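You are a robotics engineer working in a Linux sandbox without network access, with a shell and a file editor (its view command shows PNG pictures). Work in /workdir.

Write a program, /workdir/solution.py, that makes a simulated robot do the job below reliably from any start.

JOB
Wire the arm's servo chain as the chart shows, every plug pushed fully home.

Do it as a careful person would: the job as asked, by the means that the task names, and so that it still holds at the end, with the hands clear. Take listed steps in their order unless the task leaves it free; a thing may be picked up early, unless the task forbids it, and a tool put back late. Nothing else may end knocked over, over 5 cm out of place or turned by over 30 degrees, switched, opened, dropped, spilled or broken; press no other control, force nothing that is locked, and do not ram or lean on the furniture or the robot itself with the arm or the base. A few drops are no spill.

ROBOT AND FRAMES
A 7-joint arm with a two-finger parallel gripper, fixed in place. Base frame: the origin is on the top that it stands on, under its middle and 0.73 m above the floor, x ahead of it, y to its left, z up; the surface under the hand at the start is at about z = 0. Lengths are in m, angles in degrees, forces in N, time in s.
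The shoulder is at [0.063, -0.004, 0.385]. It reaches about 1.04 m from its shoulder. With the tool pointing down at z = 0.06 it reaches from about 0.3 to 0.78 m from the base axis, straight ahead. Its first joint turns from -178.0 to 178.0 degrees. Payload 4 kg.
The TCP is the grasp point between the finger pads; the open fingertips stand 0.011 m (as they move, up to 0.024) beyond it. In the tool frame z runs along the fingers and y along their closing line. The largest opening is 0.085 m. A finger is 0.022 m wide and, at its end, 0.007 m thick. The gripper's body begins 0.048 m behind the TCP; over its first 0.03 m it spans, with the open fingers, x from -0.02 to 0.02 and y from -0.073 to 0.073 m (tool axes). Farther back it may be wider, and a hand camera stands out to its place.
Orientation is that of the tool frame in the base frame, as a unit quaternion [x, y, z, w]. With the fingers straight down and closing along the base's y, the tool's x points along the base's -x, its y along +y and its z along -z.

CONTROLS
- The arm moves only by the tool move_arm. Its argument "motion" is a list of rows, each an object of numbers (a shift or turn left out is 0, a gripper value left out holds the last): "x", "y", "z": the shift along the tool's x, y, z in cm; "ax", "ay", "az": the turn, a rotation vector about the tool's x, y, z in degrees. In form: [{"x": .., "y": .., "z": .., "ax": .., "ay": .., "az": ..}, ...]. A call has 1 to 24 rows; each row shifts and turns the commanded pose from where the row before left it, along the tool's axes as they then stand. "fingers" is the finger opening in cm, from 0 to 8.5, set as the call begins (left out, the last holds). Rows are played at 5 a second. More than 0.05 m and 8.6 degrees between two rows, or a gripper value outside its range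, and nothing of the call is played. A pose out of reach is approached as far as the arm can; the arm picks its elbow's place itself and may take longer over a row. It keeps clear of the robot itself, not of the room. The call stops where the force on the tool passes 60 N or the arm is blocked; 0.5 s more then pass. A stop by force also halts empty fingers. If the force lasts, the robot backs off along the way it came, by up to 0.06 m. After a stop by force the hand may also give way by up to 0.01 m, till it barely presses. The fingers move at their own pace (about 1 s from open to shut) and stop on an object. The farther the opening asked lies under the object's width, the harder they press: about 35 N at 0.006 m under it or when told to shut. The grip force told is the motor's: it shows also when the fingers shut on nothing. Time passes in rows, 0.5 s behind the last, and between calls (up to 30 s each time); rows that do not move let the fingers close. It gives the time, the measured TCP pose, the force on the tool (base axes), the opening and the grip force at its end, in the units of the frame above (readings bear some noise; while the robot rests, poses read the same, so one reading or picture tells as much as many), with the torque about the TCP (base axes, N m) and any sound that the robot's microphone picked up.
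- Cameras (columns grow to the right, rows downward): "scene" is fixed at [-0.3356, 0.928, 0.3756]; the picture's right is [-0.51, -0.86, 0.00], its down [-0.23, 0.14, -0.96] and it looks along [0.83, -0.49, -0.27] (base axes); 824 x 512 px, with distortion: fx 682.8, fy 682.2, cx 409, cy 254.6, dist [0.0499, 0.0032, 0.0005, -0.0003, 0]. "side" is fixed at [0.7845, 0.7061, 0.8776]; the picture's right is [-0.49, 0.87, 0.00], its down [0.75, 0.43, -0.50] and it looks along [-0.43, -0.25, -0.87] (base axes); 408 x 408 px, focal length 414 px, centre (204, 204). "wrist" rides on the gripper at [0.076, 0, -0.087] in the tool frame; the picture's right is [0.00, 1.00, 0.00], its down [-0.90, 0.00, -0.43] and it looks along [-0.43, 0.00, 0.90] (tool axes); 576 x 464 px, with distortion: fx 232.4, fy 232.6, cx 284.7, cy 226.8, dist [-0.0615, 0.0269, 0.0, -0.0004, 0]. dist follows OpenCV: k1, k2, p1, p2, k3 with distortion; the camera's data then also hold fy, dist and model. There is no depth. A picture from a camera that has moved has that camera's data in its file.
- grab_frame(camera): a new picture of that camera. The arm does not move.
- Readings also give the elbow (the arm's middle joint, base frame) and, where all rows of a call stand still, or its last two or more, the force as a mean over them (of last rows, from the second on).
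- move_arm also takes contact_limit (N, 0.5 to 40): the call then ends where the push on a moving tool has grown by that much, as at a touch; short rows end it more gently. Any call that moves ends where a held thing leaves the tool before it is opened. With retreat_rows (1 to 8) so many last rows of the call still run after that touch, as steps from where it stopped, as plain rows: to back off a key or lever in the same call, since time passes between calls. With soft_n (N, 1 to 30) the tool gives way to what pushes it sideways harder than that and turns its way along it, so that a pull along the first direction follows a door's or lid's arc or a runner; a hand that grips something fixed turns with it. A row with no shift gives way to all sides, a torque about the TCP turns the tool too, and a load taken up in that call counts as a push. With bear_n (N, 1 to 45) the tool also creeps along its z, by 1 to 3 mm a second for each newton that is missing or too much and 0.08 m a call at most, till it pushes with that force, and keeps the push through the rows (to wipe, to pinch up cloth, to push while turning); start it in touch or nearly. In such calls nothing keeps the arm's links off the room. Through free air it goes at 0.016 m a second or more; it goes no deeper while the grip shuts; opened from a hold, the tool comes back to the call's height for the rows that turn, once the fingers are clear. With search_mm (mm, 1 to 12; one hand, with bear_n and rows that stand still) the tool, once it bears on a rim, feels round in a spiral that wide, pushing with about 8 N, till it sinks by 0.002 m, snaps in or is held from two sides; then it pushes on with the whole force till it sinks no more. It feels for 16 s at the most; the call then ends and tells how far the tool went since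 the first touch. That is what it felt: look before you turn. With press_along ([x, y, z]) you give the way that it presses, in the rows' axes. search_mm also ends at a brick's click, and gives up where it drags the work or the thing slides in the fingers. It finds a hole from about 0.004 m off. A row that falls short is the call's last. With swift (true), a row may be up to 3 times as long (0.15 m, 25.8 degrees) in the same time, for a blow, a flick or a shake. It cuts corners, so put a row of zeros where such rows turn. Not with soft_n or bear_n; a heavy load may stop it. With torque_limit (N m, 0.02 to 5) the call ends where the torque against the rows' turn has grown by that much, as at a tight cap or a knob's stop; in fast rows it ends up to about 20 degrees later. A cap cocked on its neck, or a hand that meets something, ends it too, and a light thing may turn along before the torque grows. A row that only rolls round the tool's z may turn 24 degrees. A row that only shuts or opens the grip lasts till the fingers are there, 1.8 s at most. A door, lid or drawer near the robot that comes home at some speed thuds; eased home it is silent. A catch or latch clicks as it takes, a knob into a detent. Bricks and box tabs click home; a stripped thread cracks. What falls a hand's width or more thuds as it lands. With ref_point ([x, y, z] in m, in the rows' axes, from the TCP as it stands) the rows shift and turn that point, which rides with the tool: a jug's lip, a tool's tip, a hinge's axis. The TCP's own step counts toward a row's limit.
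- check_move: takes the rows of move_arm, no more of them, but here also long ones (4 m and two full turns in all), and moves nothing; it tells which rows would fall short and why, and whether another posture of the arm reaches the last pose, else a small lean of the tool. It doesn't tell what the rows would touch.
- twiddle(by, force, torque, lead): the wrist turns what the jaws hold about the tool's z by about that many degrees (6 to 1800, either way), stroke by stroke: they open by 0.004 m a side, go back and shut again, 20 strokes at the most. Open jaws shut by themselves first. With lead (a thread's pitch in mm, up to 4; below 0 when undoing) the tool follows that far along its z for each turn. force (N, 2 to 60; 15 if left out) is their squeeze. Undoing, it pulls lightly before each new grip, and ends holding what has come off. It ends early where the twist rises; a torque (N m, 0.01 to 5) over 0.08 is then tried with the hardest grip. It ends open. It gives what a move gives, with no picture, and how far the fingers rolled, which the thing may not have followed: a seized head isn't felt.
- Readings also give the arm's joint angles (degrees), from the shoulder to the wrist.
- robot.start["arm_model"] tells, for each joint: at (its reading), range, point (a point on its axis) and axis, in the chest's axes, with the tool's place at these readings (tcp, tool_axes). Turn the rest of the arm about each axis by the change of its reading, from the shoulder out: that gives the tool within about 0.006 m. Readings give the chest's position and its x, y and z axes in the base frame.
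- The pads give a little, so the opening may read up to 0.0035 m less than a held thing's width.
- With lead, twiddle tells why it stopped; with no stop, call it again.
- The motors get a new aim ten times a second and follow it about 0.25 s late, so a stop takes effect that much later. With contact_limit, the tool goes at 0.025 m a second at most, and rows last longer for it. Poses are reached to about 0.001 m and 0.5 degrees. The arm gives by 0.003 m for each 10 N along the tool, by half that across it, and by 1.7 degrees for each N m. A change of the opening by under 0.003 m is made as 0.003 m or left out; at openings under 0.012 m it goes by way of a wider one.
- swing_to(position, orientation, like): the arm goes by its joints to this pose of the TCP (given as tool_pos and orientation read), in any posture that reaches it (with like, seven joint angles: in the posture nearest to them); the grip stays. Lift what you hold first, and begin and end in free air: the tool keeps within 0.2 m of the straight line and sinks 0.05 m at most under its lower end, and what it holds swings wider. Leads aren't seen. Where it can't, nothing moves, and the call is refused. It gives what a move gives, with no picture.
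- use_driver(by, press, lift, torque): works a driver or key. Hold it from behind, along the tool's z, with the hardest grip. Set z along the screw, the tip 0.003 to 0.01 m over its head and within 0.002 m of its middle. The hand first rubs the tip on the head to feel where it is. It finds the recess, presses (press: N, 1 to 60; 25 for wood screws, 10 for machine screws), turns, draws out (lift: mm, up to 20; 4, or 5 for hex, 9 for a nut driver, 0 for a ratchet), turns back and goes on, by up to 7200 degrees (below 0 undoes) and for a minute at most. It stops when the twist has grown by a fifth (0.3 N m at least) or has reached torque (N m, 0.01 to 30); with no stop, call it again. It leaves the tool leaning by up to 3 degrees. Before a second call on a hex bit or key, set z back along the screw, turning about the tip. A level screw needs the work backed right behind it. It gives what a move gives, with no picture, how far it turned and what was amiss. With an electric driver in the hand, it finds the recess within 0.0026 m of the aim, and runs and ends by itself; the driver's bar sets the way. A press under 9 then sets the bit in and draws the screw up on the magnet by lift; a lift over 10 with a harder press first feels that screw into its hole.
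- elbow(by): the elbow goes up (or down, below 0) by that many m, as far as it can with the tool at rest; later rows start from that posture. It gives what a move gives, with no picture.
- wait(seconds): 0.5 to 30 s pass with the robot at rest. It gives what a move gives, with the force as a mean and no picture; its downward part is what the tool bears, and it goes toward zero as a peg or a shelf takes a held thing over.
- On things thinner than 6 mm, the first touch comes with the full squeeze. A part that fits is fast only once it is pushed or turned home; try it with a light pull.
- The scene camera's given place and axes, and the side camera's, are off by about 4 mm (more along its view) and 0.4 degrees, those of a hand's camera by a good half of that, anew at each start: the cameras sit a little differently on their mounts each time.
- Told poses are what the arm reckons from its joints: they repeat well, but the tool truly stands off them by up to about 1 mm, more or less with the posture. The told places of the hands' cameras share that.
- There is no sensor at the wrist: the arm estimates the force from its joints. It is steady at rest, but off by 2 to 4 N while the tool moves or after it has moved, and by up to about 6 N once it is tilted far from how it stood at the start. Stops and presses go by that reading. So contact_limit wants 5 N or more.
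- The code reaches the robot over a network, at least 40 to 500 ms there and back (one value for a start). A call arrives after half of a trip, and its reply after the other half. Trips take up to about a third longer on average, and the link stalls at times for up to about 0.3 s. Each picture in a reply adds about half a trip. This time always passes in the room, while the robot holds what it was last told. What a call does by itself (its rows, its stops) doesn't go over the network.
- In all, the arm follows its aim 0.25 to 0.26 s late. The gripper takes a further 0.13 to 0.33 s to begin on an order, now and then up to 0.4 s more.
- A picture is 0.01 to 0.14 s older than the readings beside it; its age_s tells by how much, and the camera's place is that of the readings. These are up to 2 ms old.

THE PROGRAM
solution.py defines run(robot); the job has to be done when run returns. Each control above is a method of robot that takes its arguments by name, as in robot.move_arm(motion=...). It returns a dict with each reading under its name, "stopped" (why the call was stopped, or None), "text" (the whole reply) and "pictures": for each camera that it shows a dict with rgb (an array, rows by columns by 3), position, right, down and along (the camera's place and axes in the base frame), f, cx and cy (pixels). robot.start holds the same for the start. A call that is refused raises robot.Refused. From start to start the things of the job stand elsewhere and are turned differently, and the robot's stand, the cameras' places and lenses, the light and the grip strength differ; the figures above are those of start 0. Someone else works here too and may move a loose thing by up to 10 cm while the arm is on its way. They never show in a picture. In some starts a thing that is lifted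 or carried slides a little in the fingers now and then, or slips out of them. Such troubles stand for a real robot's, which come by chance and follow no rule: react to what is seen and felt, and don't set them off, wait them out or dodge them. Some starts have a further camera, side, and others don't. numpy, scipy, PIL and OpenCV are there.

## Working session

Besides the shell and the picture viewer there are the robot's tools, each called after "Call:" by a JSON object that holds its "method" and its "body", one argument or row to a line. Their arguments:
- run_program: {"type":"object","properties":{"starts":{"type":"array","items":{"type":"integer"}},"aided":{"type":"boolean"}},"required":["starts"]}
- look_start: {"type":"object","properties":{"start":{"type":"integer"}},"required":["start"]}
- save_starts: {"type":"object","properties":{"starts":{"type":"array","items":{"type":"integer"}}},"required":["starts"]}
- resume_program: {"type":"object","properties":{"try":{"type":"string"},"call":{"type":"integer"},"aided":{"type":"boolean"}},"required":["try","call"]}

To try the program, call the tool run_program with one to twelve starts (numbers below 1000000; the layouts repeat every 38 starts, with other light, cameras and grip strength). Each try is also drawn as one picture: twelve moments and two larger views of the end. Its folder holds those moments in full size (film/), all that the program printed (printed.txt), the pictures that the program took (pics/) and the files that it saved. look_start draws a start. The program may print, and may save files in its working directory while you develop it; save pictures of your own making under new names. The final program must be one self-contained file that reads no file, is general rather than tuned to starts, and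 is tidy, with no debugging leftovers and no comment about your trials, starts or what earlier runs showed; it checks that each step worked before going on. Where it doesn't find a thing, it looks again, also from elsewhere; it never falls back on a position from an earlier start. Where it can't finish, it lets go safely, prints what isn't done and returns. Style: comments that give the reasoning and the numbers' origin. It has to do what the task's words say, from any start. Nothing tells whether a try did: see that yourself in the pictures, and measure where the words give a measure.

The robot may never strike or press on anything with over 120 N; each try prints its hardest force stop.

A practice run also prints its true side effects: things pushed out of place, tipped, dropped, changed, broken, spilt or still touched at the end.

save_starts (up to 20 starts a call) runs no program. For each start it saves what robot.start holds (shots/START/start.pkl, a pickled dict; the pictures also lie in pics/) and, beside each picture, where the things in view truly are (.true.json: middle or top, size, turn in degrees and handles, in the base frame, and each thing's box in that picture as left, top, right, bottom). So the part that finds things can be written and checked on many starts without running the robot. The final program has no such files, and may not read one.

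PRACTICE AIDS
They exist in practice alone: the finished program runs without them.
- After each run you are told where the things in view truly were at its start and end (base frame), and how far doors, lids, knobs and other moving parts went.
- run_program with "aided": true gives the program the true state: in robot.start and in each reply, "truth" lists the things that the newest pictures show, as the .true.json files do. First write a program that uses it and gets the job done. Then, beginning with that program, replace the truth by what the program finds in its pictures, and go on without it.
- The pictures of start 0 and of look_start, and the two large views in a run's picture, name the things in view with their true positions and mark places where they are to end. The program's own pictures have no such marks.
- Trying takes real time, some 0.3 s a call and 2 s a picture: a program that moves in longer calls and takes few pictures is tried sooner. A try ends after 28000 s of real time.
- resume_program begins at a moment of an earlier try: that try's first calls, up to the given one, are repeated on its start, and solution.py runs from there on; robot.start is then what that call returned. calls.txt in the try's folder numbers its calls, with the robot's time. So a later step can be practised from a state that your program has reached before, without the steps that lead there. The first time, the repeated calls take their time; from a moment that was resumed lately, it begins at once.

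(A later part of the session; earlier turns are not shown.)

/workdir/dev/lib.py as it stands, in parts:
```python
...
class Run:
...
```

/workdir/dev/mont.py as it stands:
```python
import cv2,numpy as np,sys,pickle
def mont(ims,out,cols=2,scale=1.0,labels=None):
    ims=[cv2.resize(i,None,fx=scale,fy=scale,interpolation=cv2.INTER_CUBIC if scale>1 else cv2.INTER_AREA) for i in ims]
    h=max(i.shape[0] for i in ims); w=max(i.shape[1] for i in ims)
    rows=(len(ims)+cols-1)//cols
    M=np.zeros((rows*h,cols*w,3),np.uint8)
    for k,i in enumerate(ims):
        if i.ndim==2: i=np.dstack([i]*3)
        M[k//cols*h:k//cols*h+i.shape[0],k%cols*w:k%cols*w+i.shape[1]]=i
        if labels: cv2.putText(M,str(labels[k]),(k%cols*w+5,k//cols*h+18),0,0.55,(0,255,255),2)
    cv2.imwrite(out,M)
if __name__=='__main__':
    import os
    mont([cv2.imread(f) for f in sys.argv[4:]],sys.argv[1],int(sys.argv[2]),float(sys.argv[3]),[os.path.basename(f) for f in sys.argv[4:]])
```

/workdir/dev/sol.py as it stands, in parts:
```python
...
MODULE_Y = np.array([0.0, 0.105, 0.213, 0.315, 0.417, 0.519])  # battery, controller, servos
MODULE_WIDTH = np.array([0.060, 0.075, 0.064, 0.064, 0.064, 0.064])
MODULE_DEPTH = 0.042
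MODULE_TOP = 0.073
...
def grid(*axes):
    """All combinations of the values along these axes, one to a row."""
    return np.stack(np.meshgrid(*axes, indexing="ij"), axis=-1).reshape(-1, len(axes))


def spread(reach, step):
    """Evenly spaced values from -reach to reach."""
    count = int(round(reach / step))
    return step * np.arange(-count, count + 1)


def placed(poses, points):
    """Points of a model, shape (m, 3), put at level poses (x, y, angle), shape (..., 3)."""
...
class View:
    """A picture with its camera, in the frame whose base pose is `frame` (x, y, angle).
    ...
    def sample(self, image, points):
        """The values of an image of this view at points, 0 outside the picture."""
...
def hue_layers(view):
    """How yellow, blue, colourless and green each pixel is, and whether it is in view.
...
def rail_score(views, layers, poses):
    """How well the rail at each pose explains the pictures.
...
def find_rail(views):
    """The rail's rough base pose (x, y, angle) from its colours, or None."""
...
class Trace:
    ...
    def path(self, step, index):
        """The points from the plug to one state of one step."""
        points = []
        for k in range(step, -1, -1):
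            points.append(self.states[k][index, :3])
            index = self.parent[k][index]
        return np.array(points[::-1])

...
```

Call:
{"method": "run_program", "body": {
  "starts": [153,157,159,145,128,129,136,150,122,152,143,151]
}}

```text
start 153: the program ran to its end; ended at 71 s after 55 calls; force stops 0; side effects: none; picture: runs/030_start153/film.png
truly, at the start (base frame, m): power lead middle [0.605, 0.489, 0.003]; power plug middle [0.575, 0.387, 0.008], turned 150.0 degrees; power plug middle [0.533, 0.411, 0.008], turned 150.0 degrees; bus lead middle [0.439, 0.51, 0.004]; bus plug middle [0.476, 0.409, 0.008], turned -175.0 degrees; bus plug middle [0.426, 0.404, 0.008], turned -171.0 degrees; bus lead middle [0.396, 0.521, 0.004]; bus plug middle [0.37, 0.416, 0.008], turned 151.0 degrees; bus plug middle [0.327, 0.44, 0.008], turned 160.0 degrees; bus lead middle [0.168, 0.523, 0.003]; bus plug middle [0.244, 0.446, 0.008], turned -148.0 degrees; bus plug middle [0.203, 0.421, 0.008], turned -148.0 degrees; bus lead middle [0.08, 0.553, 0.003]; bus plug middle [0.112, 0.451, 0.008], turned -176.0 degrees; bus plug middle [0.064, 0.447, 0.008], turned -176.0 degrees; wiring chart middle [0.353, 0.093, 0.133], turned 176.0 degrees
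truly, at the end (base frame, m): power lead middle [0.605, 0.489, 0.003]; power plug middle [0.575, 0.387, 0.008], turned 150.0 degrees; power plug middle [0.533, 0.411, 0.008], turned 150.0 degrees; bus lead middle [0.439, 0.51, 0.004]; bus plug middle [0.476, 0.409, 0.008], turned -175.0 degrees; bus plug middle [0.426, 0.404, 0.008], turned -171.0 degrees; bus lead middle [0.396, 0.521, 0.004]; bus plug middle [0.37, 0.416, 0.008], turned 151.0 degrees; bus plug middle [0.327, 0.44, 0.008], turned 160.0 degrees; bus lead middle [0.168, 0.523, 0.003]; bus plug middle [0.244, 0.446, 0.008], turned -148.0 degrees; bus plug middle [0.203, 0.421, 0.008], turned -148.0 degrees; bus lead middle [0.08, 0.553, 0.003]; bus plug middle [0.112, 0.451, 0.008], turned -176.0 degrees; bus plug middle [0.064, 0.447, 0.008], turned -176.0 degrees; wiring chart middle [0.359, 0.026, 0.133], turned 164.0 degrees
Stopped: the sockets or the servos' numbers could not be made out.
Not done: nothing is wired.

start 157: the program ran to its end; ended at 948 s after 476 calls; force stops 0; side effects: none; picture: runs/030_start157/film.png
truly, at the start (base frame, m): power lead middle [0.648, 0.075, 0.005]; power plug middle [0.592, -0.001, 0.008], turned 124.0 degrees; power plug middle [0.548, 0.019, 0.008], turned 129.0 degrees; bus lead middle [0.63, 0.115, 0.004]; bus plug middle [0.524, 0.135, 0.008], turned 68.0 degrees; bus plug middle [0.545, 0.179, 0.008], turned 69.0 degrees; bus lead middle [0.595, 0.284, 0.003]; bus plug middle [0.488, 0.275, 0.008], turned 82.0 degrees; bus plug middle [0.495, 0.323, 0.008], turned 82.0 degrees; bus lead middle [0.604, 0.413, 0.003]; bus plug middle [0.504, 0.397, 0.008], turned 97.0 degrees; bus plug middle [0.498, 0.445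, 0.008], turned 97.0 degrees; bus lead middle [0.71, 0.428, 0.003]; bus plug middle [0.609, 0.465, 0.008], turned 57.0 degrees; bus plug middle [0.635, 0.505, 0.008], turned 57.0 degrees; wiring chart middle [0.239, 0.214, 0.133], turned 95.0 degrees
truly, at the end (base frame, m): power lead middle [0.527, 0.048, 0.022]; power plug middle [0.427, 0.005, 0.042], turned 90.0 degrees; power plug middle [0.427, 0.092, 0.042], turned 88.0 degrees; bus lead middle [0.52, 0.215, 0.025]; bus plug middle [0.425, 0.127, 0.042], turned 90.0 degrees; bus plug middle [0.426, 0.303, 0.042], turned 90.0 degrees; bus lead middle [0.524, 0.268, 0.022]; bus plug middle [0.426, 0.201, 0.042], turned 90.0 degrees; bus plug middle [0.425, 0.337, 0.042], turned 90.0 degrees; bus lead middle [0.521, 0.313, 0.024]; bus plug middle [0.425, 0.235, 0.042], turned 90.0 degrees; bus plug middle [0.426, 0.405, 0.042], turned 90.0 degrees; bus lead middle [0.528, 0.472, 0.022]; bus plug middle [0.425, 0.439, 0.042], turned 90.0 degrees; bus plug middle [0.426, 0.507, 0.042], turned 90.0 degrees; wiring chart middle [0.239, 0.214, 0.133], turned 95.0 degrees
The chain is wired, all plugs home.

start 159: the program ran to its end; ended at 851 s after 441 calls; force stops 0; side effects: none; picture: runs/030_start159/film.png
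truly, at the start (base frame, m): power lead middle [0.654, 0.007, 0.003]; power plug middle [0.548, 0.006, 0.008], turned 77.0 degrees; power plug middle [0.559, 0.053, 0.008], turned 77.0 degrees; bus lead middle [0.613, 0.148, 0.003]; bus plug middle [0.508, 0.128, 0.008], turned 88.0 degrees; bus plug middle [0.51, 0.176, 0.008], turned 88.0 degrees; bus lead middle [0.584, 0.242, 0.003]; bus plug middle [0.478, 0.26, 0.008], turned 67.0 degrees; bus plug middle [0.496, 0.304, 0.008], turned 67.0 degrees; bus lead middle [0.601, 0.411, 0.003]; bus plug middle [0.494, 0.411, 0.008], turned 77.0 degrees; bus plug middle [0.505, 0.458, 0.008], turned 77.0 degrees; bus lead middle [0.574, 0.568, 0.003]; bus plug middle [0.467, 0.554, 0.008], turned 85.0 degrees; bus plug middle [0.472, 0.601, 0.008], turned 85.0 degrees; target cube middle [0.557, -0.19, 0.016], turned 87.0 degrees
truly, at the end (base frame, m): power lead middle [0.527, 0.048, 0.022]; power plug middle [0.427, 0.005, 0.042], turned 90.0 degrees; power plug middle [0.427, 0.093, 0.042], turned 89.0 degrees; bus lead middle [0.52, 0.215, 0.025]; bus plug middle [0.425, 0.127, 0.042], turned 90.0 degrees; bus plug middle [0.425, 0.303, 0.042], turned 90.0 degrees; bus lead middle [0.524, 0.269, 0.022]; bus plug middle [0.426, 0.201, 0.042], turned 90.0 degrees; bus plug middle [0.425, 0.337, 0.042], turned 90.0 degrees; bus lead middle [0.521, 0.319, 0.024]; bus plug middle [0.425, 0.235, 0.042], turned 90.0 degrees; bus plug middle [0.426, 0.405, 0.042], turned 90.0 degrees; bus lead middle [0.528, 0.472, 0.023]; bus plug middle [0.425, 0.439, 0.042], turned 90.0 degrees; bus plug middle [0.426, 0.507, 0.042], turned 90.0 degrees; target cube middle [0.381, -0.19, 0.016], turned 105.0 degrees
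The chain is wired, all plugs home.

start 145: the program ran to its end; ended at 1003 s after 450 calls; force stops 0; side effects: none; picture: runs/030_start145/film.png
truly, at the start (base frame, m): power lead middle [0.618, 0.088, 0.002]; power plug middle [0.532, 0.028, 0.008], turned 112.0 degrees; power plug middle [0.514, 0.072, 0.008], turned 112.0 degrees; bus lead middle [0.518, 0.128, 0.003]; bus plug middle [0.423, 0.086, 0.008], turned 100.0 degrees; bus plug middle [0.407, 0.132, 0.008], turned 96.0 degrees; bus lead middle [0.533, 0.191, 0.004]; bus plug middle [0.429, 0.205, 0.008], turned 70.0 degrees; bus plug middle [0.438, 0.239, 0.008], turned 75.0 degrees; bus lead middle [0.548, 0.338, 0.003]; bus plug middle [0.441, 0.352, 0.008], turned 69.0 degrees; bus plug middle [0.458, 0.397, 0.008], turned 69.0 degrees; bus lead middle [0.549, 0.507, 0.003]; bus plug middle [0.448, 0.471, 0.008], turned 97.0 degrees; bus plug middle [0.442, 0.519, 0.008], turned 97.0 degrees; target cube middle [0.457, -0.19, 0.016], turned 87.0 degrees
truly, at the end (base frame, m): power lead middle [0.427, 0.048, 0.022]; power plug middle [0.327, 0.005, 0.042], turned 90.0 degrees; power plug middle [0.327, 0.092, 0.042], turned 88.0 degrees; bus lead middle [0.42, 0.215, 0.024]; bus plug middle [0.325, 0.127, 0.042], turned 90.0 degrees; bus plug middle [0.326, 0.303, 0.042], turned 89.0 degrees; bus lead middle [0.424, 0.268, 0.022]; bus plug middle [0.326, 0.201, 0.042], turned 89.0 degrees; bus plug middle [0.325, 0.337, 0.042], turned 90.0 degrees; bus lead middle [0.421, 0.319, 0.025]; bus plug middle [0.325, 0.235, 0.042], turned 90.0 degrees; bus plug middle [0.326, 0.405, 0.042], turned 89.0 degrees; bus lead middle [0.428, 0.472, 0.022]; bus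 plug middle [0.325, 0.439, 0.042], turned 90.0 degrees; bus plug middle [0.325, 0.507, 0.042], turned 90.0 degrees; target cube middle [0.281, -0.19, 0.016], turned 105.0 degrees
The chain is wired, all plugs home.

start 128: the program ran to its end; ended at 880 s after 472 calls; force stops 0; side effects: none; picture: runs/030_start128/film.png
truly, at the start (base frame, m): power lead middle [0.658, 0.092, 0.003]; power plug middle [0.59, 0.011, 0.008], turned 127.0 degrees; power plug middle [0.561, 0.05, 0.008], turned 127.0 degrees; bus lead middle [0.6, 0.079, 0.007]; bus plug middle [0.496, 0.116, 0.008], turned 51.0 degrees; bus plug middle [0.527, 0.153, 0.008], turned 51.0 degrees; bus lead middle [0.622, 0.271, 0.003]; bus plug middle [0.522, 0.231, 0.008], turned 99.0 degrees; bus plug middle [0.516, 0.279, 0.008], turned 98.0 degrees; bus lead middle [0.656, 0.366, 0.003]; bus plug middle [0.55, 0.348, 0.008], turned 85.0 degrees; bus plug middle [0.554, 0.394, 0.008], turned 87.0 degrees; bus lead middle [0.703, 0.502, 0.003]; bus plug middle [0.605, 0.457, 0.008], turned 102.0 degrees; bus plug middle [0.596, 0.504, 0.008], turned 102.0 degrees; wiring chart middle [0.203, 0.317, 0.133], turned 92.0 degrees
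truly, at the end (base frame, m): power lead middle [0.527, 0.049, 0.022]; power plug middle [0.427, 0.005, 0.042], turned 90.0 degrees; power plug middle [0.427, 0.093, 0.042], turned 90.0 degrees; bus lead middle [0.52, 0.22, 0.028]; bus plug middle [0.425, 0.127, 0.042], turned 90.0 degrees; bus plug middle [0.426, 0.303, 0.042], turned 90.0 degrees; bus lead middle [0.524, 0.269, 0.022]; bus plug middle [0.426, 0.201, 0.042], turned 90.0 degrees; bus plug middle [0.425, 0.337, 0.042], turned 90.0 degrees; bus lead middle [0.521, 0.319, 0.024]; bus plug middle [0.425, 0.235, 0.042], turned 90.0 degrees; bus plug middle [0.426, 0.405, 0.042], turned 90.0 degrees; bus lead middle [0.528, 0.473, 0.023]; bus plug middle [0.425, 0.439, 0.042], turned 90.0 degrees; bus plug middle [0.425, 0.507, 0.042], turned 90.0 degrees; target cube middle [0.381, -0.19, 0.016], turned 105.0 degrees
Looking again: the fingers did not close on the lead alone.
Looking again: the fingers did not close on the lead alone.
The chain is wired, all plugs home.

start 129: the program ran to its end; ended at 1271 s after 560 calls; force stops 0; side effects: none; picture: runs/030_start129/film.png
truly, at the start (base frame, m): power lead middle [0.603, -0.619, 0.003]; power plug middle [0.515, -0.67, 0.008], turned 104.0 degrees; power plug middle [0.495, -0.627, 0.008], turned 103.0 degrees; bus lead middle [0.603, -0.586, 0.006]; bus plug middle [0.5, -0.543, 0.008], turned 55.0 degrees; bus plug middle [0.534, -0.511, 0.008], turned 63.0 degrees; bus lead middle [0.615, -0.473, 0.003]; bus plug middle [0.51, -0.452, 0.008], turned 66.0 degrees; bus plug middle [0.529, -0.408, 0.008], turned 66.0 degrees; bus lead middle [0.654, -0.295, 0.003]; bus plug middle [0.549, -0.317, 0.008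], turned 89.0 degrees; bus plug middle [0.55, -0.269, 0.008], turned 89.0 degrees; bus lead middle [0.58, -0.239, 0.003]; bus plug middle [0.471, -0.251, 0.008], turned 76.0 degrees; bus plug middle [0.482, -0.204, 0.008], turned 76.0 degrees; wiring chart middle [0.198, -0.415, 0.133], turned 80.0 degrees
truly, at the end (base frame, m): power lead middle [0.527, -0.652, 0.023]; power plug middle [0.427, -0.695, 0.042], turned 90.0 degrees; power plug middle [0.427, -0.607, 0.042], turned 90.0 degrees; bus lead middle [0.52, -0.484, 0.026]; bus plug middle [0.426, -0.573, 0.042], turned 90.0 degrees; bus plug middle [0.425, -0.397, 0.042], turned 90.0 degrees; bus lead middle [0.524, -0.431, 0.022]; bus plug middle [0.425, -0.499, 0.042], turned 90.0 degrees; bus plug middle [0.425, -0.363, 0.042], turned 90.0 degrees; bus lead middle [0.521, -0.384, 0.024]; bus plug middle [0.425, -0.465, 0.042], turned 90.0 degrees; bus plug middle [0.425, -0.295, 0.042], turned 90.0 degrees; bus lead middle [0.527, -0.215, 0.023]; bus plug middle [0.425, -0.261, 0.042], turned 90.0 degrees; bus plug middle [0.425, -0.193, 0.042], turned 90.0 degrees; target cube middle [0.381, -0.89, 0.016], turned 105.0 degrees
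The chain is wired, all plugs home.

start 136: the program ran to its end; ended at 813 s after 439 calls; force stops 0; side effects: none; picture: runs/030_start136/film.png
truly, at the start (base frame, m): power lead middle [0.642, 0.006, 0.003]; power plug middle [0.537, 0.022, 0.008], turned 68.0 degrees; power plug middle [0.555, 0.067, 0.008], turned 68.0 degrees; bus lead middle [0.604, 0.128, 0.003]; bus plug middle [0.499, 0.153, 0.008], turned 64.0 degrees; bus plug middle [0.521, 0.196, 0.008], turned 64.0 degrees; bus lead middle [0.633, 0.348, 0.003]; bus plug middle [0.547, 0.283, 0.008], turned 114.0 degrees; bus plug middle [0.527, 0.327, 0.008], turned 114.0 degrees; bus lead middle [0.568, 0.468, 0.009]; bus plug middle [0.485, 0.4, 0.008], turned 114.0 degrees; bus plug middle [0.466, 0.444, 0.008], turned 114.0 degrees; bus lead middle [0.657, 0.504, 0.003]; bus plug middle [0.55, 0.489, 0.008], turned 85.0 degrees; bus plug middle [0.554, 0.537, 0.008], turned 85.0 degrees; wiring chart middle [0.231, 0.231, 0.133], turned 86.0 degrees
truly, at the end (base frame, m): power lead middle [0.527, 0.049, 0.023]; power plug middle [0.427, 0.005, 0.042], turned 90.0 degrees; power plug middle [0.427, 0.093, 0.042], turned 90.0 degrees; bus lead middle [0.52, 0.215, 0.024]; bus plug middle [0.425, 0.127, 0.042], turned 90.0 degrees; bus plug middle [0.425, 0.303, 0.042], turned 90.0 degrees; bus lead middle [0.524, 0.269, 0.022]; bus plug middle [0.425, 0.201, 0.042], turned 90.0 degrees; bus plug middle [0.425, 0.337, 0.042], turned 90.0 degrees; bus lead middle [0.522, 0.322, 0.029]; bus plug middle [0.425, 0.235, 0.042], turned 90.0 degrees; bus plug middle [0.425, 0.405, 0.042], turned 90.0 degrees; bus lead middle [0.528, 0.473, 0.022]; bus plug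 middle [0.425, 0.439, 0.042], turned 90.0 degrees; bus plug middle [0.425, 0.507, 0.042], turned 90.0 degrees; wiring chart middle [0.231, 0.231, 0.133], turned 86.0 degrees
The chain is wired, all plugs home.

start 150: the program ran to its end; ended at 829 s after 440 calls; force stops 0; side effects: none; picture: runs/030_start150/film.png
truly, at the start (base frame, m): power lead middle [0.629, -0.009, 0.003]; power plug middle [0.529, 0.025, 0.008], turned 58.0 degrees; power plug middle [0.554, 0.066, 0.008], turned 58.0 degrees; bus lead middle [0.568, 0.099, 0.003]; bus plug middle [0.46, 0.077, 0.008], turned 78.0 degrees; bus plug middle [0.47, 0.124, 0.008], turned 78.0 degrees; bus lead middle [0.579, 0.303, 0.004]; bus plug middle [0.479, 0.261, 0.008], turned 99.0 degrees; bus plug middle [0.472, 0.309, 0.008], turned 100.0 degrees; bus lead middle [0.642, 0.32, 0.003]; bus plug middle [0.547, 0.368, 0.008], turned 49.0 degrees; bus plug middle [0.577, 0.407, 0.008], turned 51.0 degrees; bus lead middle [0.578, 0.508, 0.003]; bus plug middle [0.477, 0.544, 0.008], turned 57.0 degrees; bus plug middle [0.503, 0.585, 0.008], turned 57.0 degrees; wiring chart middle [0.254, 0.207, 0.133], turned 90.0 degrees
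truly, at the end (base frame, m): power lead middle [0.527, 0.048, 0.022]; power plug middle [0.427, 0.005, 0.042], turned 90.0 degrees; power plug middle [0.428, 0.092, 0.042], turned 88.0 degrees; bus lead middle [0.519, 0.223, 0.025]; bus plug middle [0.425, 0.127, 0.042], turned 90.0 degrees; bus plug middle [0.426, 0.303, 0.042], turned 89.0 degrees; bus lead middle [0.524, 0.268, 0.022]; bus plug middle [0.426, 0.201, 0.042], turned 89.0 degrees; bus plug middle [0.425, 0.337, 0.042], turned 90.0 degrees; bus lead middle [0.52, 0.319, 0.022]; bus plug middle [0.426, 0.235, 0.042], turned 90.0 degrees; bus plug middle [0.426, 0.405, 0.042], turned 90.0 degrees; bus lead middle [0.528, 0.472, 0.023]; bus plug middle [0.425, 0.439, 0.042], turned 90.0 degrees; bus plug middle [0.426, 0.507, 0.042], turned 90.0 degrees; wiring chart middle [0.254, 0.207, 0.133], turned 90.0 degrees
The chain is wired, all plugs home.

start 122: the program ran to its end; ended at 767 s after 428 calls; force stops 0; side effects: none; picture: runs/030_start122/film.png
truly, at the start (base frame, m): power lead middle [0.576, 0.021, 0.003]; power plug middle [0.472, 0.007, 0.008], turned 85.0 degrees; power plug middle [0.476, 0.054, 0.008], turned 85.0 degrees; bus lead middle [0.616, 0.16, 0.003]; bus plug middle [0.509, 0.157, 0.008], turned 79.0 degrees; bus plug middle [0.518, 0.204, 0.008], turned 79.0 degrees; bus lead middle [0.608, 0.241, 0.003]; bus plug middle [0.502, 0.262, 0.008], turned 66.0 degrees; bus plug middle [0.522, 0.305, 0.008], turned 66.0 degrees; bus lead middle [0.58, 0.438, 0.004]; bus plug middle [0.502, 0.364, 0.008], turned 120.0 degrees; bus plug middle [0.478, 0.405, 0.008], turned 120.0 degrees; bus lead middle [0.634, 0.488, 0.003]; bus plug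 middle [0.531, 0.46, 0.008], turned 92.0 degrees; bus plug middle [0.529, 0.508, 0.008], turned 92.0 degrees; wiring chart middle [0.243, 0.184, 0.133], turned 93.0 degrees
truly, at the end (base frame, m): power lead middle [0.527, 0.049, 0.023]; power plug middle [0.427, 0.005, 0.042], turned 90.0 degrees; power plug middle [0.427, 0.093, 0.042], turned 90.0 degrees; bus lead middle [0.52, 0.215, 0.025]; bus plug middle [0.426, 0.127, 0.041], turned 90.0 degrees; bus plug middle [0.425, 0.303, 0.042], turned 90.0 degrees; bus lead middle [0.524, 0.27, 0.022]; bus plug middle [0.426, 0.201, 0.042], turned 90.0 degrees; bus plug middle [0.425, 0.337, 0.042], turned 90.0 degrees; bus lead middle [0.521, 0.319, 0.024]; bus plug middle [0.426, 0.235, 0.042], turned 90.0 degrees; bus plug middle [0.425, 0.405, 0.042], turned 90.0 degrees; bus lead middle [0.527, 0.469, 0.022]; bus plug middle [0.425, 0.439, 0.042], turned 90.0 degrees; bus plug middle [0.425, 0.507, 0.042], turned 90.0 degrees; wiring chart middle [0.243, 0.184, 0.133], turned 93.0 degrees
The chain is wired, all plugs home.

start 152: the program ran to its end; ended at 957 s after 446 calls; force stops 0; side effects: none; picture: runs/030_start152/film.png
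truly, at the start (base frame, m): power lead middle [0.614, 0.551, 0.003]; power plug middle [0.598, 0.446, 0.008], turned 158.0 degrees; power plug middle [0.553, 0.464, 0.008], turned 158.0 degrees; bus lead middle [0.427, 0.568, 0.003]; bus plug middle [0.458, 0.465, 0.008], turned -176.0 degrees; bus plug middle [0.41, 0.462, 0.008], turned -176.0 degrees; bus lead middle [0.328, 0.503, 0.003]; bus plug middle [0.357, 0.399, 0.008], turned -177.0 degrees; bus plug middle [0.309, 0.397, 0.008], turned -177.0 degrees; bus lead middle [0.181, 0.55, 0.004]; bus plug middle [0.208, 0.446, 0.008], turned -178.0 degrees; bus plug middle [0.159, 0.444, 0.008], turned -179.0 degrees; bus lead middle [0.137, 0.473, 0.003]; bus plug middle [0.192, 0.38, 0.008], turned -164.0 degrees; bus plug middle [0.146, 0.366, 0.008], turned -162.0 degrees; ballast slug middle [-0.135, 0.395, 0.015], turned 90.0 degrees
truly, at the end (base frame, m): power lead middle [0.552, 0.427, 0.022]; power plug middle [0.595, 0.327, 0.042], turned 180.0 degrees; power plug middle [0.507, 0.327, 0.042], turned 179.0 degrees; bus lead middle [0.385, 0.42, 0.024]; bus plug middle [0.473, 0.325, 0.042], turned -180.0 degrees; bus plug middle [0.297, 0.326, 0.042], turned 180.0 degrees; bus lead middle [0.331, 0.424, 0.022]; bus plug middle [0.399, 0.326, 0.042], turned -180.0 degrees; bus plug middle [0.263, 0.325, 0.042], turned 180.0 degrees; bus lead middle [0.281, 0.422, 0.025]; bus plug middle [0.365, 0.325, 0.042], turned -180.0 degrees; bus plug middle [0.196, 0.326, 0.042], turned 179.0 degrees; bus lead middle [0.128, 0.428, 0.023]; bus plug middle [0.161, 0.325, 0.042], turned -180.0 degrees; bus plug middle [0.093, 0.325, 0.042], turned 180.0 degrees; target cube middle [0.79, 0.281, 0.016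], turned -165.0 degrees
The chain is wired, all plugs home.

start 143: the program ran to its end; ended at 1102 s after 496 calls; force stops 0; side effects: none; picture: runs/030_start143/film.png
truly, at the start (base frame, m): power lead middle [0.537, 0.701, 0.003]; power plug middle [0.571, 0.603, 0.008], turned 180.0 degrees; power plug middle [0.521, 0.595, 0.008], turned -172.0 degrees; bus lead middle [0.526, 0.611, 0.003]; bus plug middle [0.521, 0.503, 0.008], turned 164.0 degrees; bus plug middle [0.475, 0.516, 0.008], turned 165.0 degrees; bus lead middle [0.312, 0.599, 0.003]; bus plug middle [0.339, 0.506, 0.008], turned -160.0 degrees; bus plug middle [0.294, 0.489, 0.008], turned -160.0 degrees; bus lead middle [0.269, 0.664, 0.003]; bus plug middle [0.256, 0.557, 0.008], turned 160.0 degrees; bus plug middle [0.211, 0.573, 0.008], turned 160.0 degrees; bus lead middle [0.164, 0.565, 0.003]; bus plug middle [0.198, 0.463, 0.008], turned -174.0 degrees; bus plug middle [0.151, 0.459, 0.008], turned -174.0 degrees; wiring chart middle [0.414, 0.226, 0.133], turned 173.0 degrees
truly, at the end (base frame, m): power lead middle [0.55, 0.527, 0.023]; power plug middle [0.595, 0.428, 0.042], turned -180.0 degrees; power plug middle [0.507, 0.428, 0.042], turned 179.0 degrees; bus lead middle [0.394, 0.52, 0.025]; bus plug middle [0.473, 0.426, 0.042], turned -180.0 degrees; bus plug middle [0.297, 0.426, 0.042], turned 180.0 degrees; bus lead middle [0.344, 0.522, 0.021]; bus plug middle [0.399, 0.426, 0.042], turned 180.0 degrees; bus plug middle [0.263, 0.426, 0.042], turned 180.0 degrees; bus lead middle [0.28, 0.521, 0.023]; bus plug middle [0.365, 0.426, 0.042], turned -180.0 degrees; bus plug middle [0.195, 0.426, 0.042], turned 180.0 degrees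; bus lead middle [0.127, 0.528, 0.023]; bus plug middle [0.161, 0.426, 0.042], turned -180.0 degrees; bus plug middle [0.093, 0.426, 0.042], turned 180.0 degrees; wiring chart middle [0.414, 0.226, 0.133], turned 173.0 degrees
The chain is wired, all plugs home.

start 151: the program ran to its end; ended at 839 s after 420 calls; force stops 0; side effects: none; picture: runs/030_start151/film.png
truly, at the start (base frame, m): power lead middle [0.554, 0.564, 0.003]; power plug middle [0.62, 0.481, 0.008], turned -154.0 degrees; power plug middle [0.577, 0.461, 0.008], turned -154.0 degrees; bus lead middle [0.481, 0.48, 0.003]; bus plug middle [0.488, 0.373, 0.008], turned 171.0 degrees; bus plug middle [0.441, 0.381, 0.008], turned 171.0 degrees; bus lead middle [0.344, 0.536, 0.003]; bus plug middle [0.337, 0.428, 0.008], turned 164.0 degrees; bus plug middle [0.291, 0.442, 0.008], turned 164.0 degrees; bus lead middle [0.256, 0.55, 0.003]; bus plug middle [0.245, 0.443, 0.008], turned 161.0 degrees; bus plug middle [0.199, 0.458, 0.008], turned 161.0 degrees; bus lead middle [0.117, 0.611, 0.003]; bus plug middle [0.132, 0.504, 0.008], turned 175.0 degrees; bus plug middle [0.085, 0.508, 0.008], turned 175.0 degrees; wiring chart middle [0.355, 0.125, 0.133], turned -175.0 degrees
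truly, at the end (base frame, m): power lead middle [0.55, 0.427, 0.022]; power plug middle [0.595, 0.327, 0.042], turned -180.0 degrees; power plug middle [0.507, 0.327, 0.042], turned 180.0 degrees; bus lead middle [0.384, 0.421, 0.026]; bus plug middle [0.473, 0.326, 0.042], turned -180.0 degrees; bus plug middle [0.297, 0.326, 0.042], turned 180.0 degrees; bus lead middle [0.331, 0.424, 0.022]; bus plug middle [0.399, 0.326, 0.042], turned -180.0 degrees; bus plug middle [0.263, 0.326, 0.042], turned 180.0 degrees; bus lead middle [0.28, 0.421, 0.024]; bus plug middle [0.365, 0.326, 0.042], turned -180.0 degrees; bus plug middle [0.195, 0.326, 0.042], turned -180.0 degrees; bus lead middle [0.127, 0.428, 0.022]; bus plug middle [0.161, 0.326, 0.042], turned -180.0 degrees; bus plug middle [0.093, 0.325, 0.042], turned -180.0 degrees; wiring chart middle [0.355, 0.125, 0.133], turned -175.0 degrees
The chain is wired, all plugs home.
```

```bash
cd /workdir/runs/030_start153; cat trace.txt | head -20; cut -c1-170 calls.txt | head -60; ls pics | head -40
```

```text
1 1.2 s move_arm
2 4.2 s move_arm
3 5.6 s elbow
4 5.7 s grab_frame
5 9.3 s move_arm
6 9.4 s grab_frame
7 11.7 s move_arm
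8 11.8 s grab_frame
9 14.0 s move_arm
10 14.1 s grab_frame
11 15.6 s move_arm
12 15.7 s grab_frame
13 18.8 s move_arm
14 18.9 s grab_frame
15 23.3 s move_arm
16 24.2 s elbow
17 24.4 s grab_frame
18 27.2 s move_arm
19 27.3 s grab_frame
20 29.6 s move_arm
21 29.7 s grab_frame
22 31.2 s move_arm
23 31.3 s grab_frame
24 32.8 s move_arm
25 32.9 s grab_frame
26 35.2 s move_arm
27 35.3 s grab_frame
28 38.8 s move_arm
29 39.8 s elbow
30 39.9 s grab_frame
31 42.0 s move_arm
32 42.1 s grab_frame
33 44.4 s move_arm
34 44.5 s grab_frame
35 46.1 s move_arm
36 46.2 s grab_frame
37 47.7 s move_arm
38 47.8 s grab_frame
39 50.2 s move_arm
40 50.3 s grab_frame
41 53.8 s move_arm
42 54.7 s elbow
43 54.9 s grab_frame
44 58.0 s move_arm
45 58.1 s grab_frame
46 60.4 s move_arm
47 60.5 s grab_frame
48 62.0 s move_arm
49 62.2 s grab_frame
50 63.8 s move_arm
51 63.9 s grab_frame
52 66.2 s move_arm
53 66.3 s grab_frame
54 68.5 s move_arm
55 71.0 s move_arm
000_scene.json
000_scene.png
000_side.json
000_side.png
000_wrist.json
000_wrist.png
005_wrist.json
005_wrist.png
007_wrist.json
007_wrist.png
010_wrist.json
010_wrist.png
012_wrist.json
012_wrist.png
014_wrist.json
014_wrist.png
017_wrist.json
017_wrist.png
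021_wrist.json
021_wrist.png
023_wrist.json
023_wrist.png
026_wrist.json
026_wrist.png
028_wrist.json
028_wrist.png
030_wrist.json
030_wrist.png
033_wrist.json
033_wrist.png
036_wrist.json
036_wrist.png
039_wrist.json
039_wrist.png
041_wrist.json
041_wrist.png
043_wrist.json
043_wrist.png
046_wrist.json
046_wrist.png
```

View /workdir/runs/030_start153/film.png

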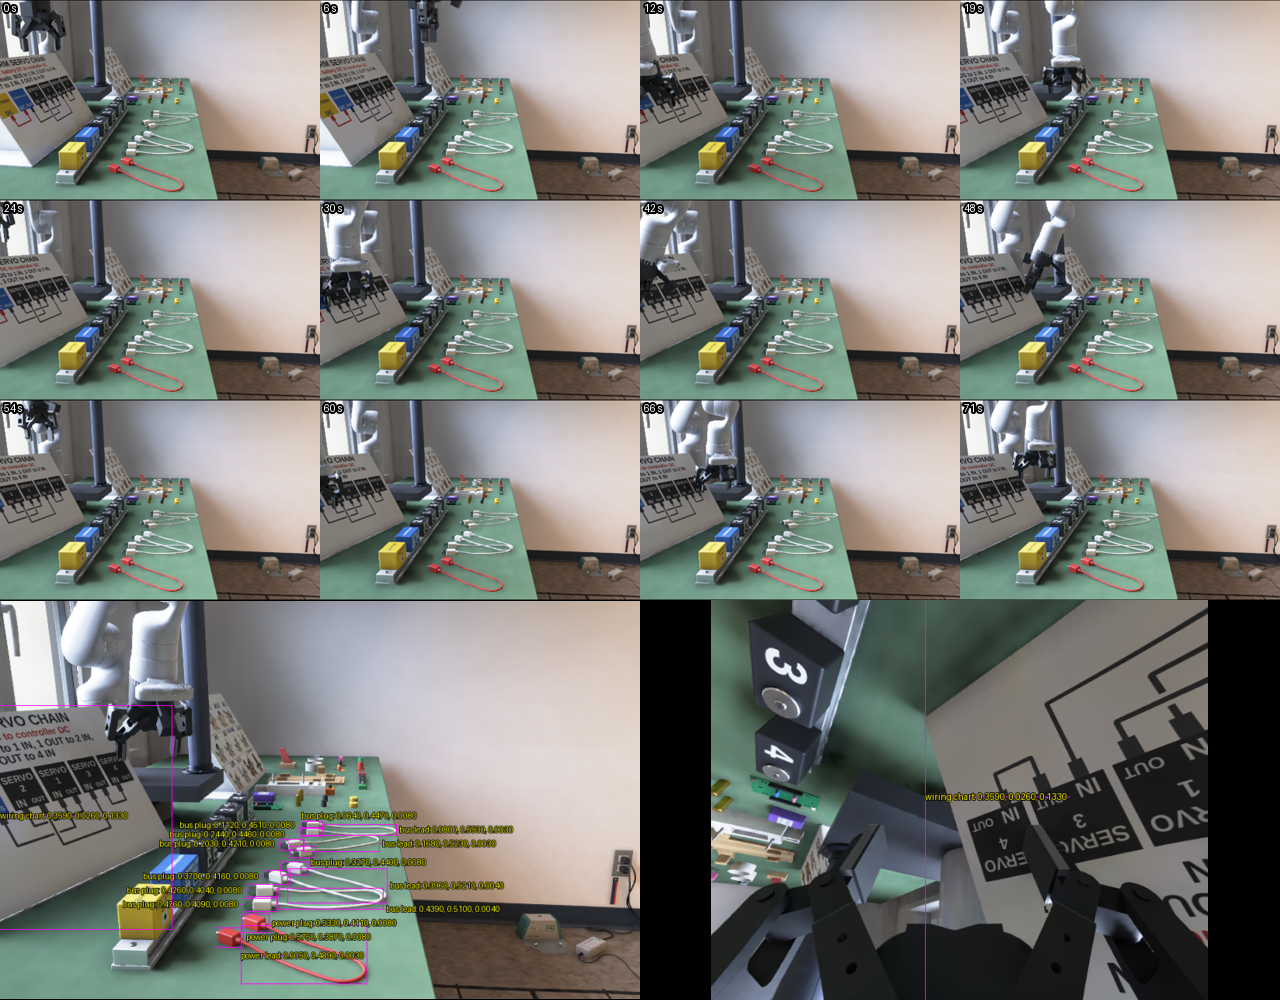

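```bash
cd /workdir/dev; ls ../shots | tr '\n' ' '; cat > t38.py <<'EOF'
from lib import *
d='/workdir/runs/030_start153/pics/'
def load(f):
    j=json.load(open(d+f+'.json')); j['rgb']=cv2.imread(d+f+'.png')[...,::-1].copy(); return j
print(list(json.load(open(d+'000_scene.json'))))
names=['000_scene','000_side','000_wrist','005_wrist']
vs=[View(load(n),on_hand='wrist' in n) for n in names]
true=np.array([0.595,0.315,np.pi/2])
for sel in (vs[:3],vs[3:]):
    p=find_rail(sel); L=[hue_layers(v) for v in sel]
    print(p,[np.round(rail_score([v],[l],np.array([p,true])),2) for v,l in zip(sel,L)])
rows=[]
for v in vs:
    l=hue_layers(v); a=v.rgb[...,::-1].astype(np.uint8)
    b=(np.dstack([l[...,1],l[...,0]+0.5*l[...,3],l[...,0]])+0.25*l[...,2:3]).clip(0,1)*255
    h=400; rows.append(np.vstack([cv2.resize(x.astype(np.uint8),(int(x.shape[1]*h/x.shape[0]),h)) for x in(a,b)]))
cv2.imwrite('/workdir/m.png',np.hstack(rows))
EOF
python t38.py
```

```text
0 1 10 11 12 13 14 15 16 17 18 19 2 20 21 22 23 24 25 26 27 28 29 3 30 31 32 33 34 35 36 4 5 6 7 8 9 ['position', 'right', 'down', 'along', 'f', 'cx', 'cy', 'fy', 'dist', 'model', 'age_s']
[0.64003182 0.32751662 1.57438965] [array([0.58, 0.15]), array([0.03, 0.  ]), array([0., 0.])]
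[ 0.57251328 -0.02731704  0.87736359] [array([0.39, 0.19])]
```

View /workdir/m.png

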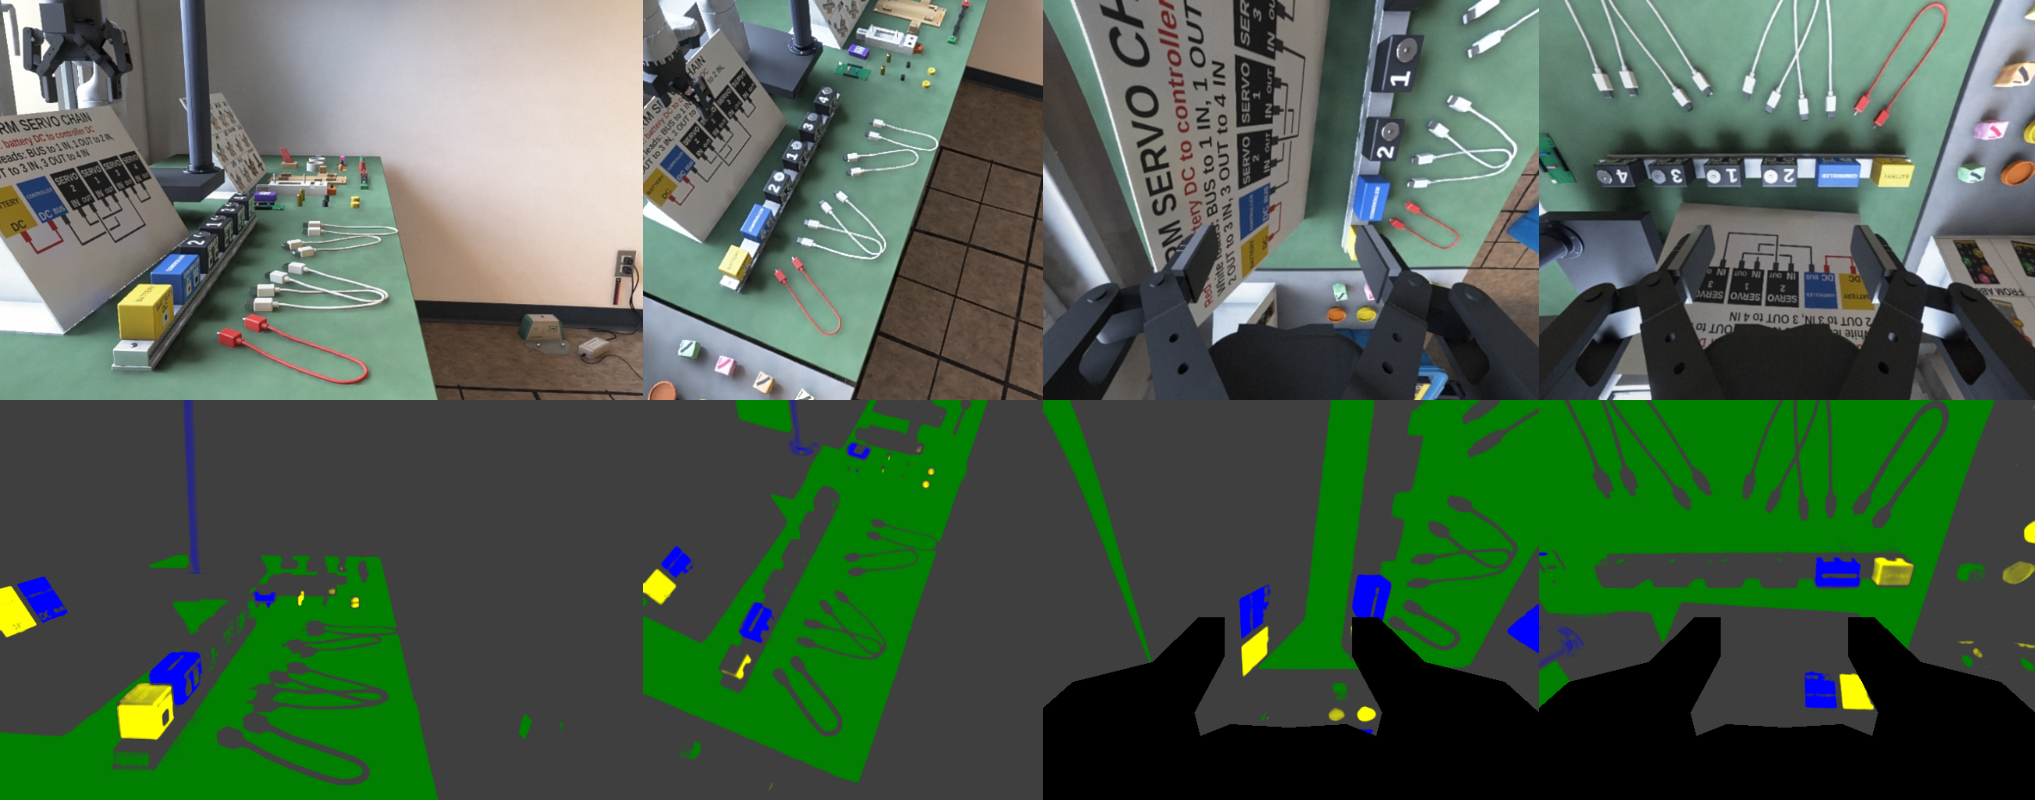

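```bash
cd /workdir/dev; cat > railset.py <<'EOF'
from lib import *
import re
def load(f):
    j=json.load(open(f[:-4]+'.json')); j['rgb']=cv2.imread(f)[...,::-1].copy(); return j
def cases():
    frames={};out={}
    for name in sorted(os.listdir('../runs')):
        m=re.match(r'(\d+)_start(\d+)',name)
        if not m or int(m.group(1))<12 or m.group(1) in('024','025','028'): continue
        try: r=Run(name)
        except Exception: continue
        st=int(m.group(2))
        if not r.L['pics'] or r.L['pics'][0]['tool'][2]<0.28: continue
        if r.surveys: frames[st%38]=r.L['pics'][-1]['frame']
        out[st]=(sorted(glob.glob(r.d+'/pics/000_*.png')),r.files[0])
    for d in glob.glob('../shots/*'):
        st=int(os.path.basename(d))
        if st not in out: out[st]=(sorted(f for f in glob.glob(d+'/pics/*.png')),None)
    return [(st,a,b,frames[st%38]) for st,(a,b) in sorted(out.items()) if st%38 in frames]
def views_of(c):
    st,a,b,fr=c
    return [View(load(f),on_hand='wrist' in os.path.basename(f)) for f in a], (View(load(b)) if b else None)
if __name__=='__main__':
    C=cases(); print(len(C),sum(c[2] is not None for c in C)); print(C[0],C[13])
    rows=[]
    for c in C:
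        vs,ov=views_of(c)
        if ov is None: continue
        rgb=cv2.GaussianBlur(ov.rgb,(0,0),1.0); pal=rgb.min(-1); white=np.median(rgb[pal>=np.percentile(pal,97)],axis=0)+1
        rgb=rgb*white.mean()/white
        def at(P): 
            r,g,b=np.median(ov.sample(rgb.astype(np.float32),placed(c[3],P)),axis=0); t=r+g+b+30; return r,g,b,t
        top=lambda m:grid(spread(0.016,0.016)-MODULE_DEPTH/2,MODULE_Y[m]+spread(0.4,0.2)*MODULE_WIDTH[m],[MODULE_TOP])
        r,g,b,t=at(top(0)); y=(min(r,g)-b)/t
        r,g,b,t=at(top(1)); bl=(b-r)/t,(b-g)/t
        r,g,b,t=at(np.vstack([top(m) for m in range(2,6)])); s=(r+g+b)/3/white.mean(),(b-r)/t,(g-r)/t,(g-b)/t
        r,g,b,t=at(grid([0.05,0.10],np.linspace(0,0.5,8),[0.0])); be=(r+g+b)/3/white.mean(),(g-r)/t,(g-b)/t,(min(r,g)-b)/t
        rows.append([y,*bl,*s,*be])
    print('yellow b-r b-g | servo lum b-r g-r g-b | bench lum g-r g-b yel'); print(np.round(np.percentile(rows,[0,2,10,50,90,100],axis=0),3))
EOF
python railset.py
```

```text
67 67
(0, ['/workdir/runs/014_start0/pics/000_scene.png', '/workdir/runs/014_start0/pics/000_side.png', '/workdir/runs/014_start0/pics/000_wrist.png'], '/workdir/runs/014_start0/pics/005_wrist.png', array([0.59576632, 0.31475373, 1.57085843])) (13, ['/workdir/runs/020_start13/pics/000_scene.png', '/workdir/runs/020_start13/pics/000_side.png', '/workdir/runs/020_start13/pics/000_wrist.png'], '/workdir/runs/020_start13/pics/005_wrist.png', array([0.41684831, 0.00503286, 0.00102874]))
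yellow b-r b-g | servo lum b-r g-r g-b | bench lum g-r g-b yel
[[ 0.12   0.207  0.135  0.23   0.027 -0.003 -0.062  0.256  0.027  0.042
  -0.042]
 [ 0.135  0.217  0.142  0.242  0.028  0.002 -0.056  0.266  0.035  0.042
  -0.032]
 [ 0.164  0.232  0.156  0.282  0.034  0.007 -0.045  0.29   0.049  0.055
  -0.021]
 [ 0.202  0.269  0.185  0.359  0.051  0.015 -0.036  0.367  0.067  0.065
  -0.003]
 [ 0.235  0.305  0.208  0.453  0.069  0.024 -0.024  0.441  0.081  0.075
   0.021]
 [ 0.254  0.352  0.225  0.533  0.095  0.033 -0.018  0.476  0.088  0.084
   0.05 ]]
```

Call:
{"method": "save_starts", "body": {
  "starts": [1001,1002,1003,1004,1005,1006,1007,1008,1009,1010,1011,1012,1013,1014,1015,1016,1017,1018,1019,1020]
}}

```text
shots/1001: start.pkl, pics/000_scene.true.json, pics/000_wrist.true.json, pics/000_side.true.json
shots/1002: start.pkl, pics/000_scene.true.json, pics/000_wrist.true.json, pics/000_side.true.json
shots/1003: start.pkl, pics/000_scene.true.json, pics/000_wrist.true.json, pics/000_side.true.json
shots/1004: start.pkl, pics/000_scene.true.json, pics/000_wrist.true.json, pics/000_side.true.json
shots/1005: start.pkl, pics/000_scene.true.json, pics/000_wrist.true.json, pics/000_side.true.json
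shots/1006: start.pkl, pics/000_scene.true.json, pics/000_wrist.true.json, pics/000_side.true.json
shots/1007: start.pkl, pics/000_scene.true.json, pics/000_wrist.true.json, pics/000_side.true.json
shots/1008: start.pkl, pics/000_scene.true.json, pics/000_wrist.true.json, pics/000_side.true.json
shots/1009: start.pkl, pics/000_scene.true.json, pics/000_wrist.true.json, pics/000_side.true.json
shots/1010: start.pkl, pics/000_scene.true.json, pics/000_wrist.true.json, pics/000_side.true.json
shots/1011: start.pkl, pics/000_scene.true.json, pics/000_wrist.true.json, pics/000_side.true.json
shots/1012: start.pkl, pics/000_scene.true.json, pics/000_wrist.true.json, pics/000_side.true.json
shots/1013: start.pkl, pics/000_scene.true.json, pics/000_wrist.true.json, pics/000_side.true.json
shots/1014: start.pkl, pics/000_scene.true.json, pics/000_wrist.true.json, pics/000_side.true.json
shots/1015: start.pkl, pics/000_scene.true.json, pics/000_wrist.true.json, pics/000_side.true.json
shots/1016: start.pkl, pics/000_scene.true.json, pics/000_wrist.true.json, pics/000_side.true.json
shots/1017: start.pkl, pics/000_scene.true.json, pics/000_wrist.true.json, pics/000_side.true.json
shots/1018: start.pkl, pics/000_scene.true.json, pics/000_wrist.true.json, pics/000_side.true.json
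shots/1019: start.pkl, pics/000_scene.true.json, pics/000_wrist.true.json, pics/000_side.true.json
shots/1020: start.pkl, pics/000_scene.true.json, pics/000_wrist.true.json, pics/000_side.true.json
```

Call:
{"method": "save_starts", "body": {
  "starts": [1021,1022,1023,1024,1025,1026,1027,1028,1029,1030,1031,1032,1033,1034,1035,1036,1037,1038,1039,1040]
}}

```text
shots/1021: start.pkl, pics/000_scene.true.json, pics/000_wrist.true.json, pics/000_side.true.json
shots/1022: start.pkl, pics/000_scene.true.json, pics/000_wrist.true.json, pics/000_side.true.json
shots/1023: start.pkl, pics/000_scene.true.json, pics/000_wrist.true.json, pics/000_side.true.json
shots/1024: start.pkl, pics/000_scene.true.json, pics/000_wrist.true.json, pics/000_side.true.json
shots/1025: start.pkl, pics/000_scene.true.json, pics/000_wrist.true.json, pics/000_side.true.json
shots/1026: start.pkl, pics/000_scene.true.json, pics/000_wrist.true.json, pics/000_side.true.json
shots/1027: start.pkl, pics/000_scene.true.json, pics/000_wrist.true.json, pics/000_side.true.json
shots/1028: start.pkl, pics/000_scene.true.json, pics/000_wrist.true.json, pics/000_side.true.json
shots/1029: start.pkl, pics/000_scene.true.json, pics/000_wrist.true.json, pics/000_side.true.json
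shots/1030: start.pkl, pics/000_scene.true.json, pics/000_wrist.true.json, pics/000_side.true.json
shots/1031: start.pkl, pics/000_scene.true.json, pics/000_wrist.true.json, pics/000_side.true.json
shots/1032: start.pkl, pics/000_scene.true.json, pics/000_wrist.true.json, pics/000_side.true.json
shots/1033: start.pkl, pics/000_scene.true.json, pics/000_wrist.true.json, pics/000_side.true.json
shots/1034: start.pkl, pics/000_scene.true.json, pics/000_wrist.true.json, pics/000_side.true.json
shots/1035: start.pkl, pics/000_scene.true.json, pics/000_wrist.true.json, pics/000_side.true.json
shots/1036: start.pkl, pics/000_scene.true.json, pics/000_wrist.true.json, pics/000_side.true.json
shots/1037: start.pkl, pics/000_scene.true.json, pics/000_wrist.true.json, pics/000_side.true.json
shots/1038: start.pkl, pics/000_scene.true.json, pics/000_wrist.true.json, pics/000_side.true.json
shots/1039: start.pkl, pics/000_scene.true.json, pics/000_wrist.true.json, pics/000_side.true.json
shots/1040: start.pkl, pics/000_scene.true.json, pics/000_wrist.true.json, pics/000_side.true.json
```

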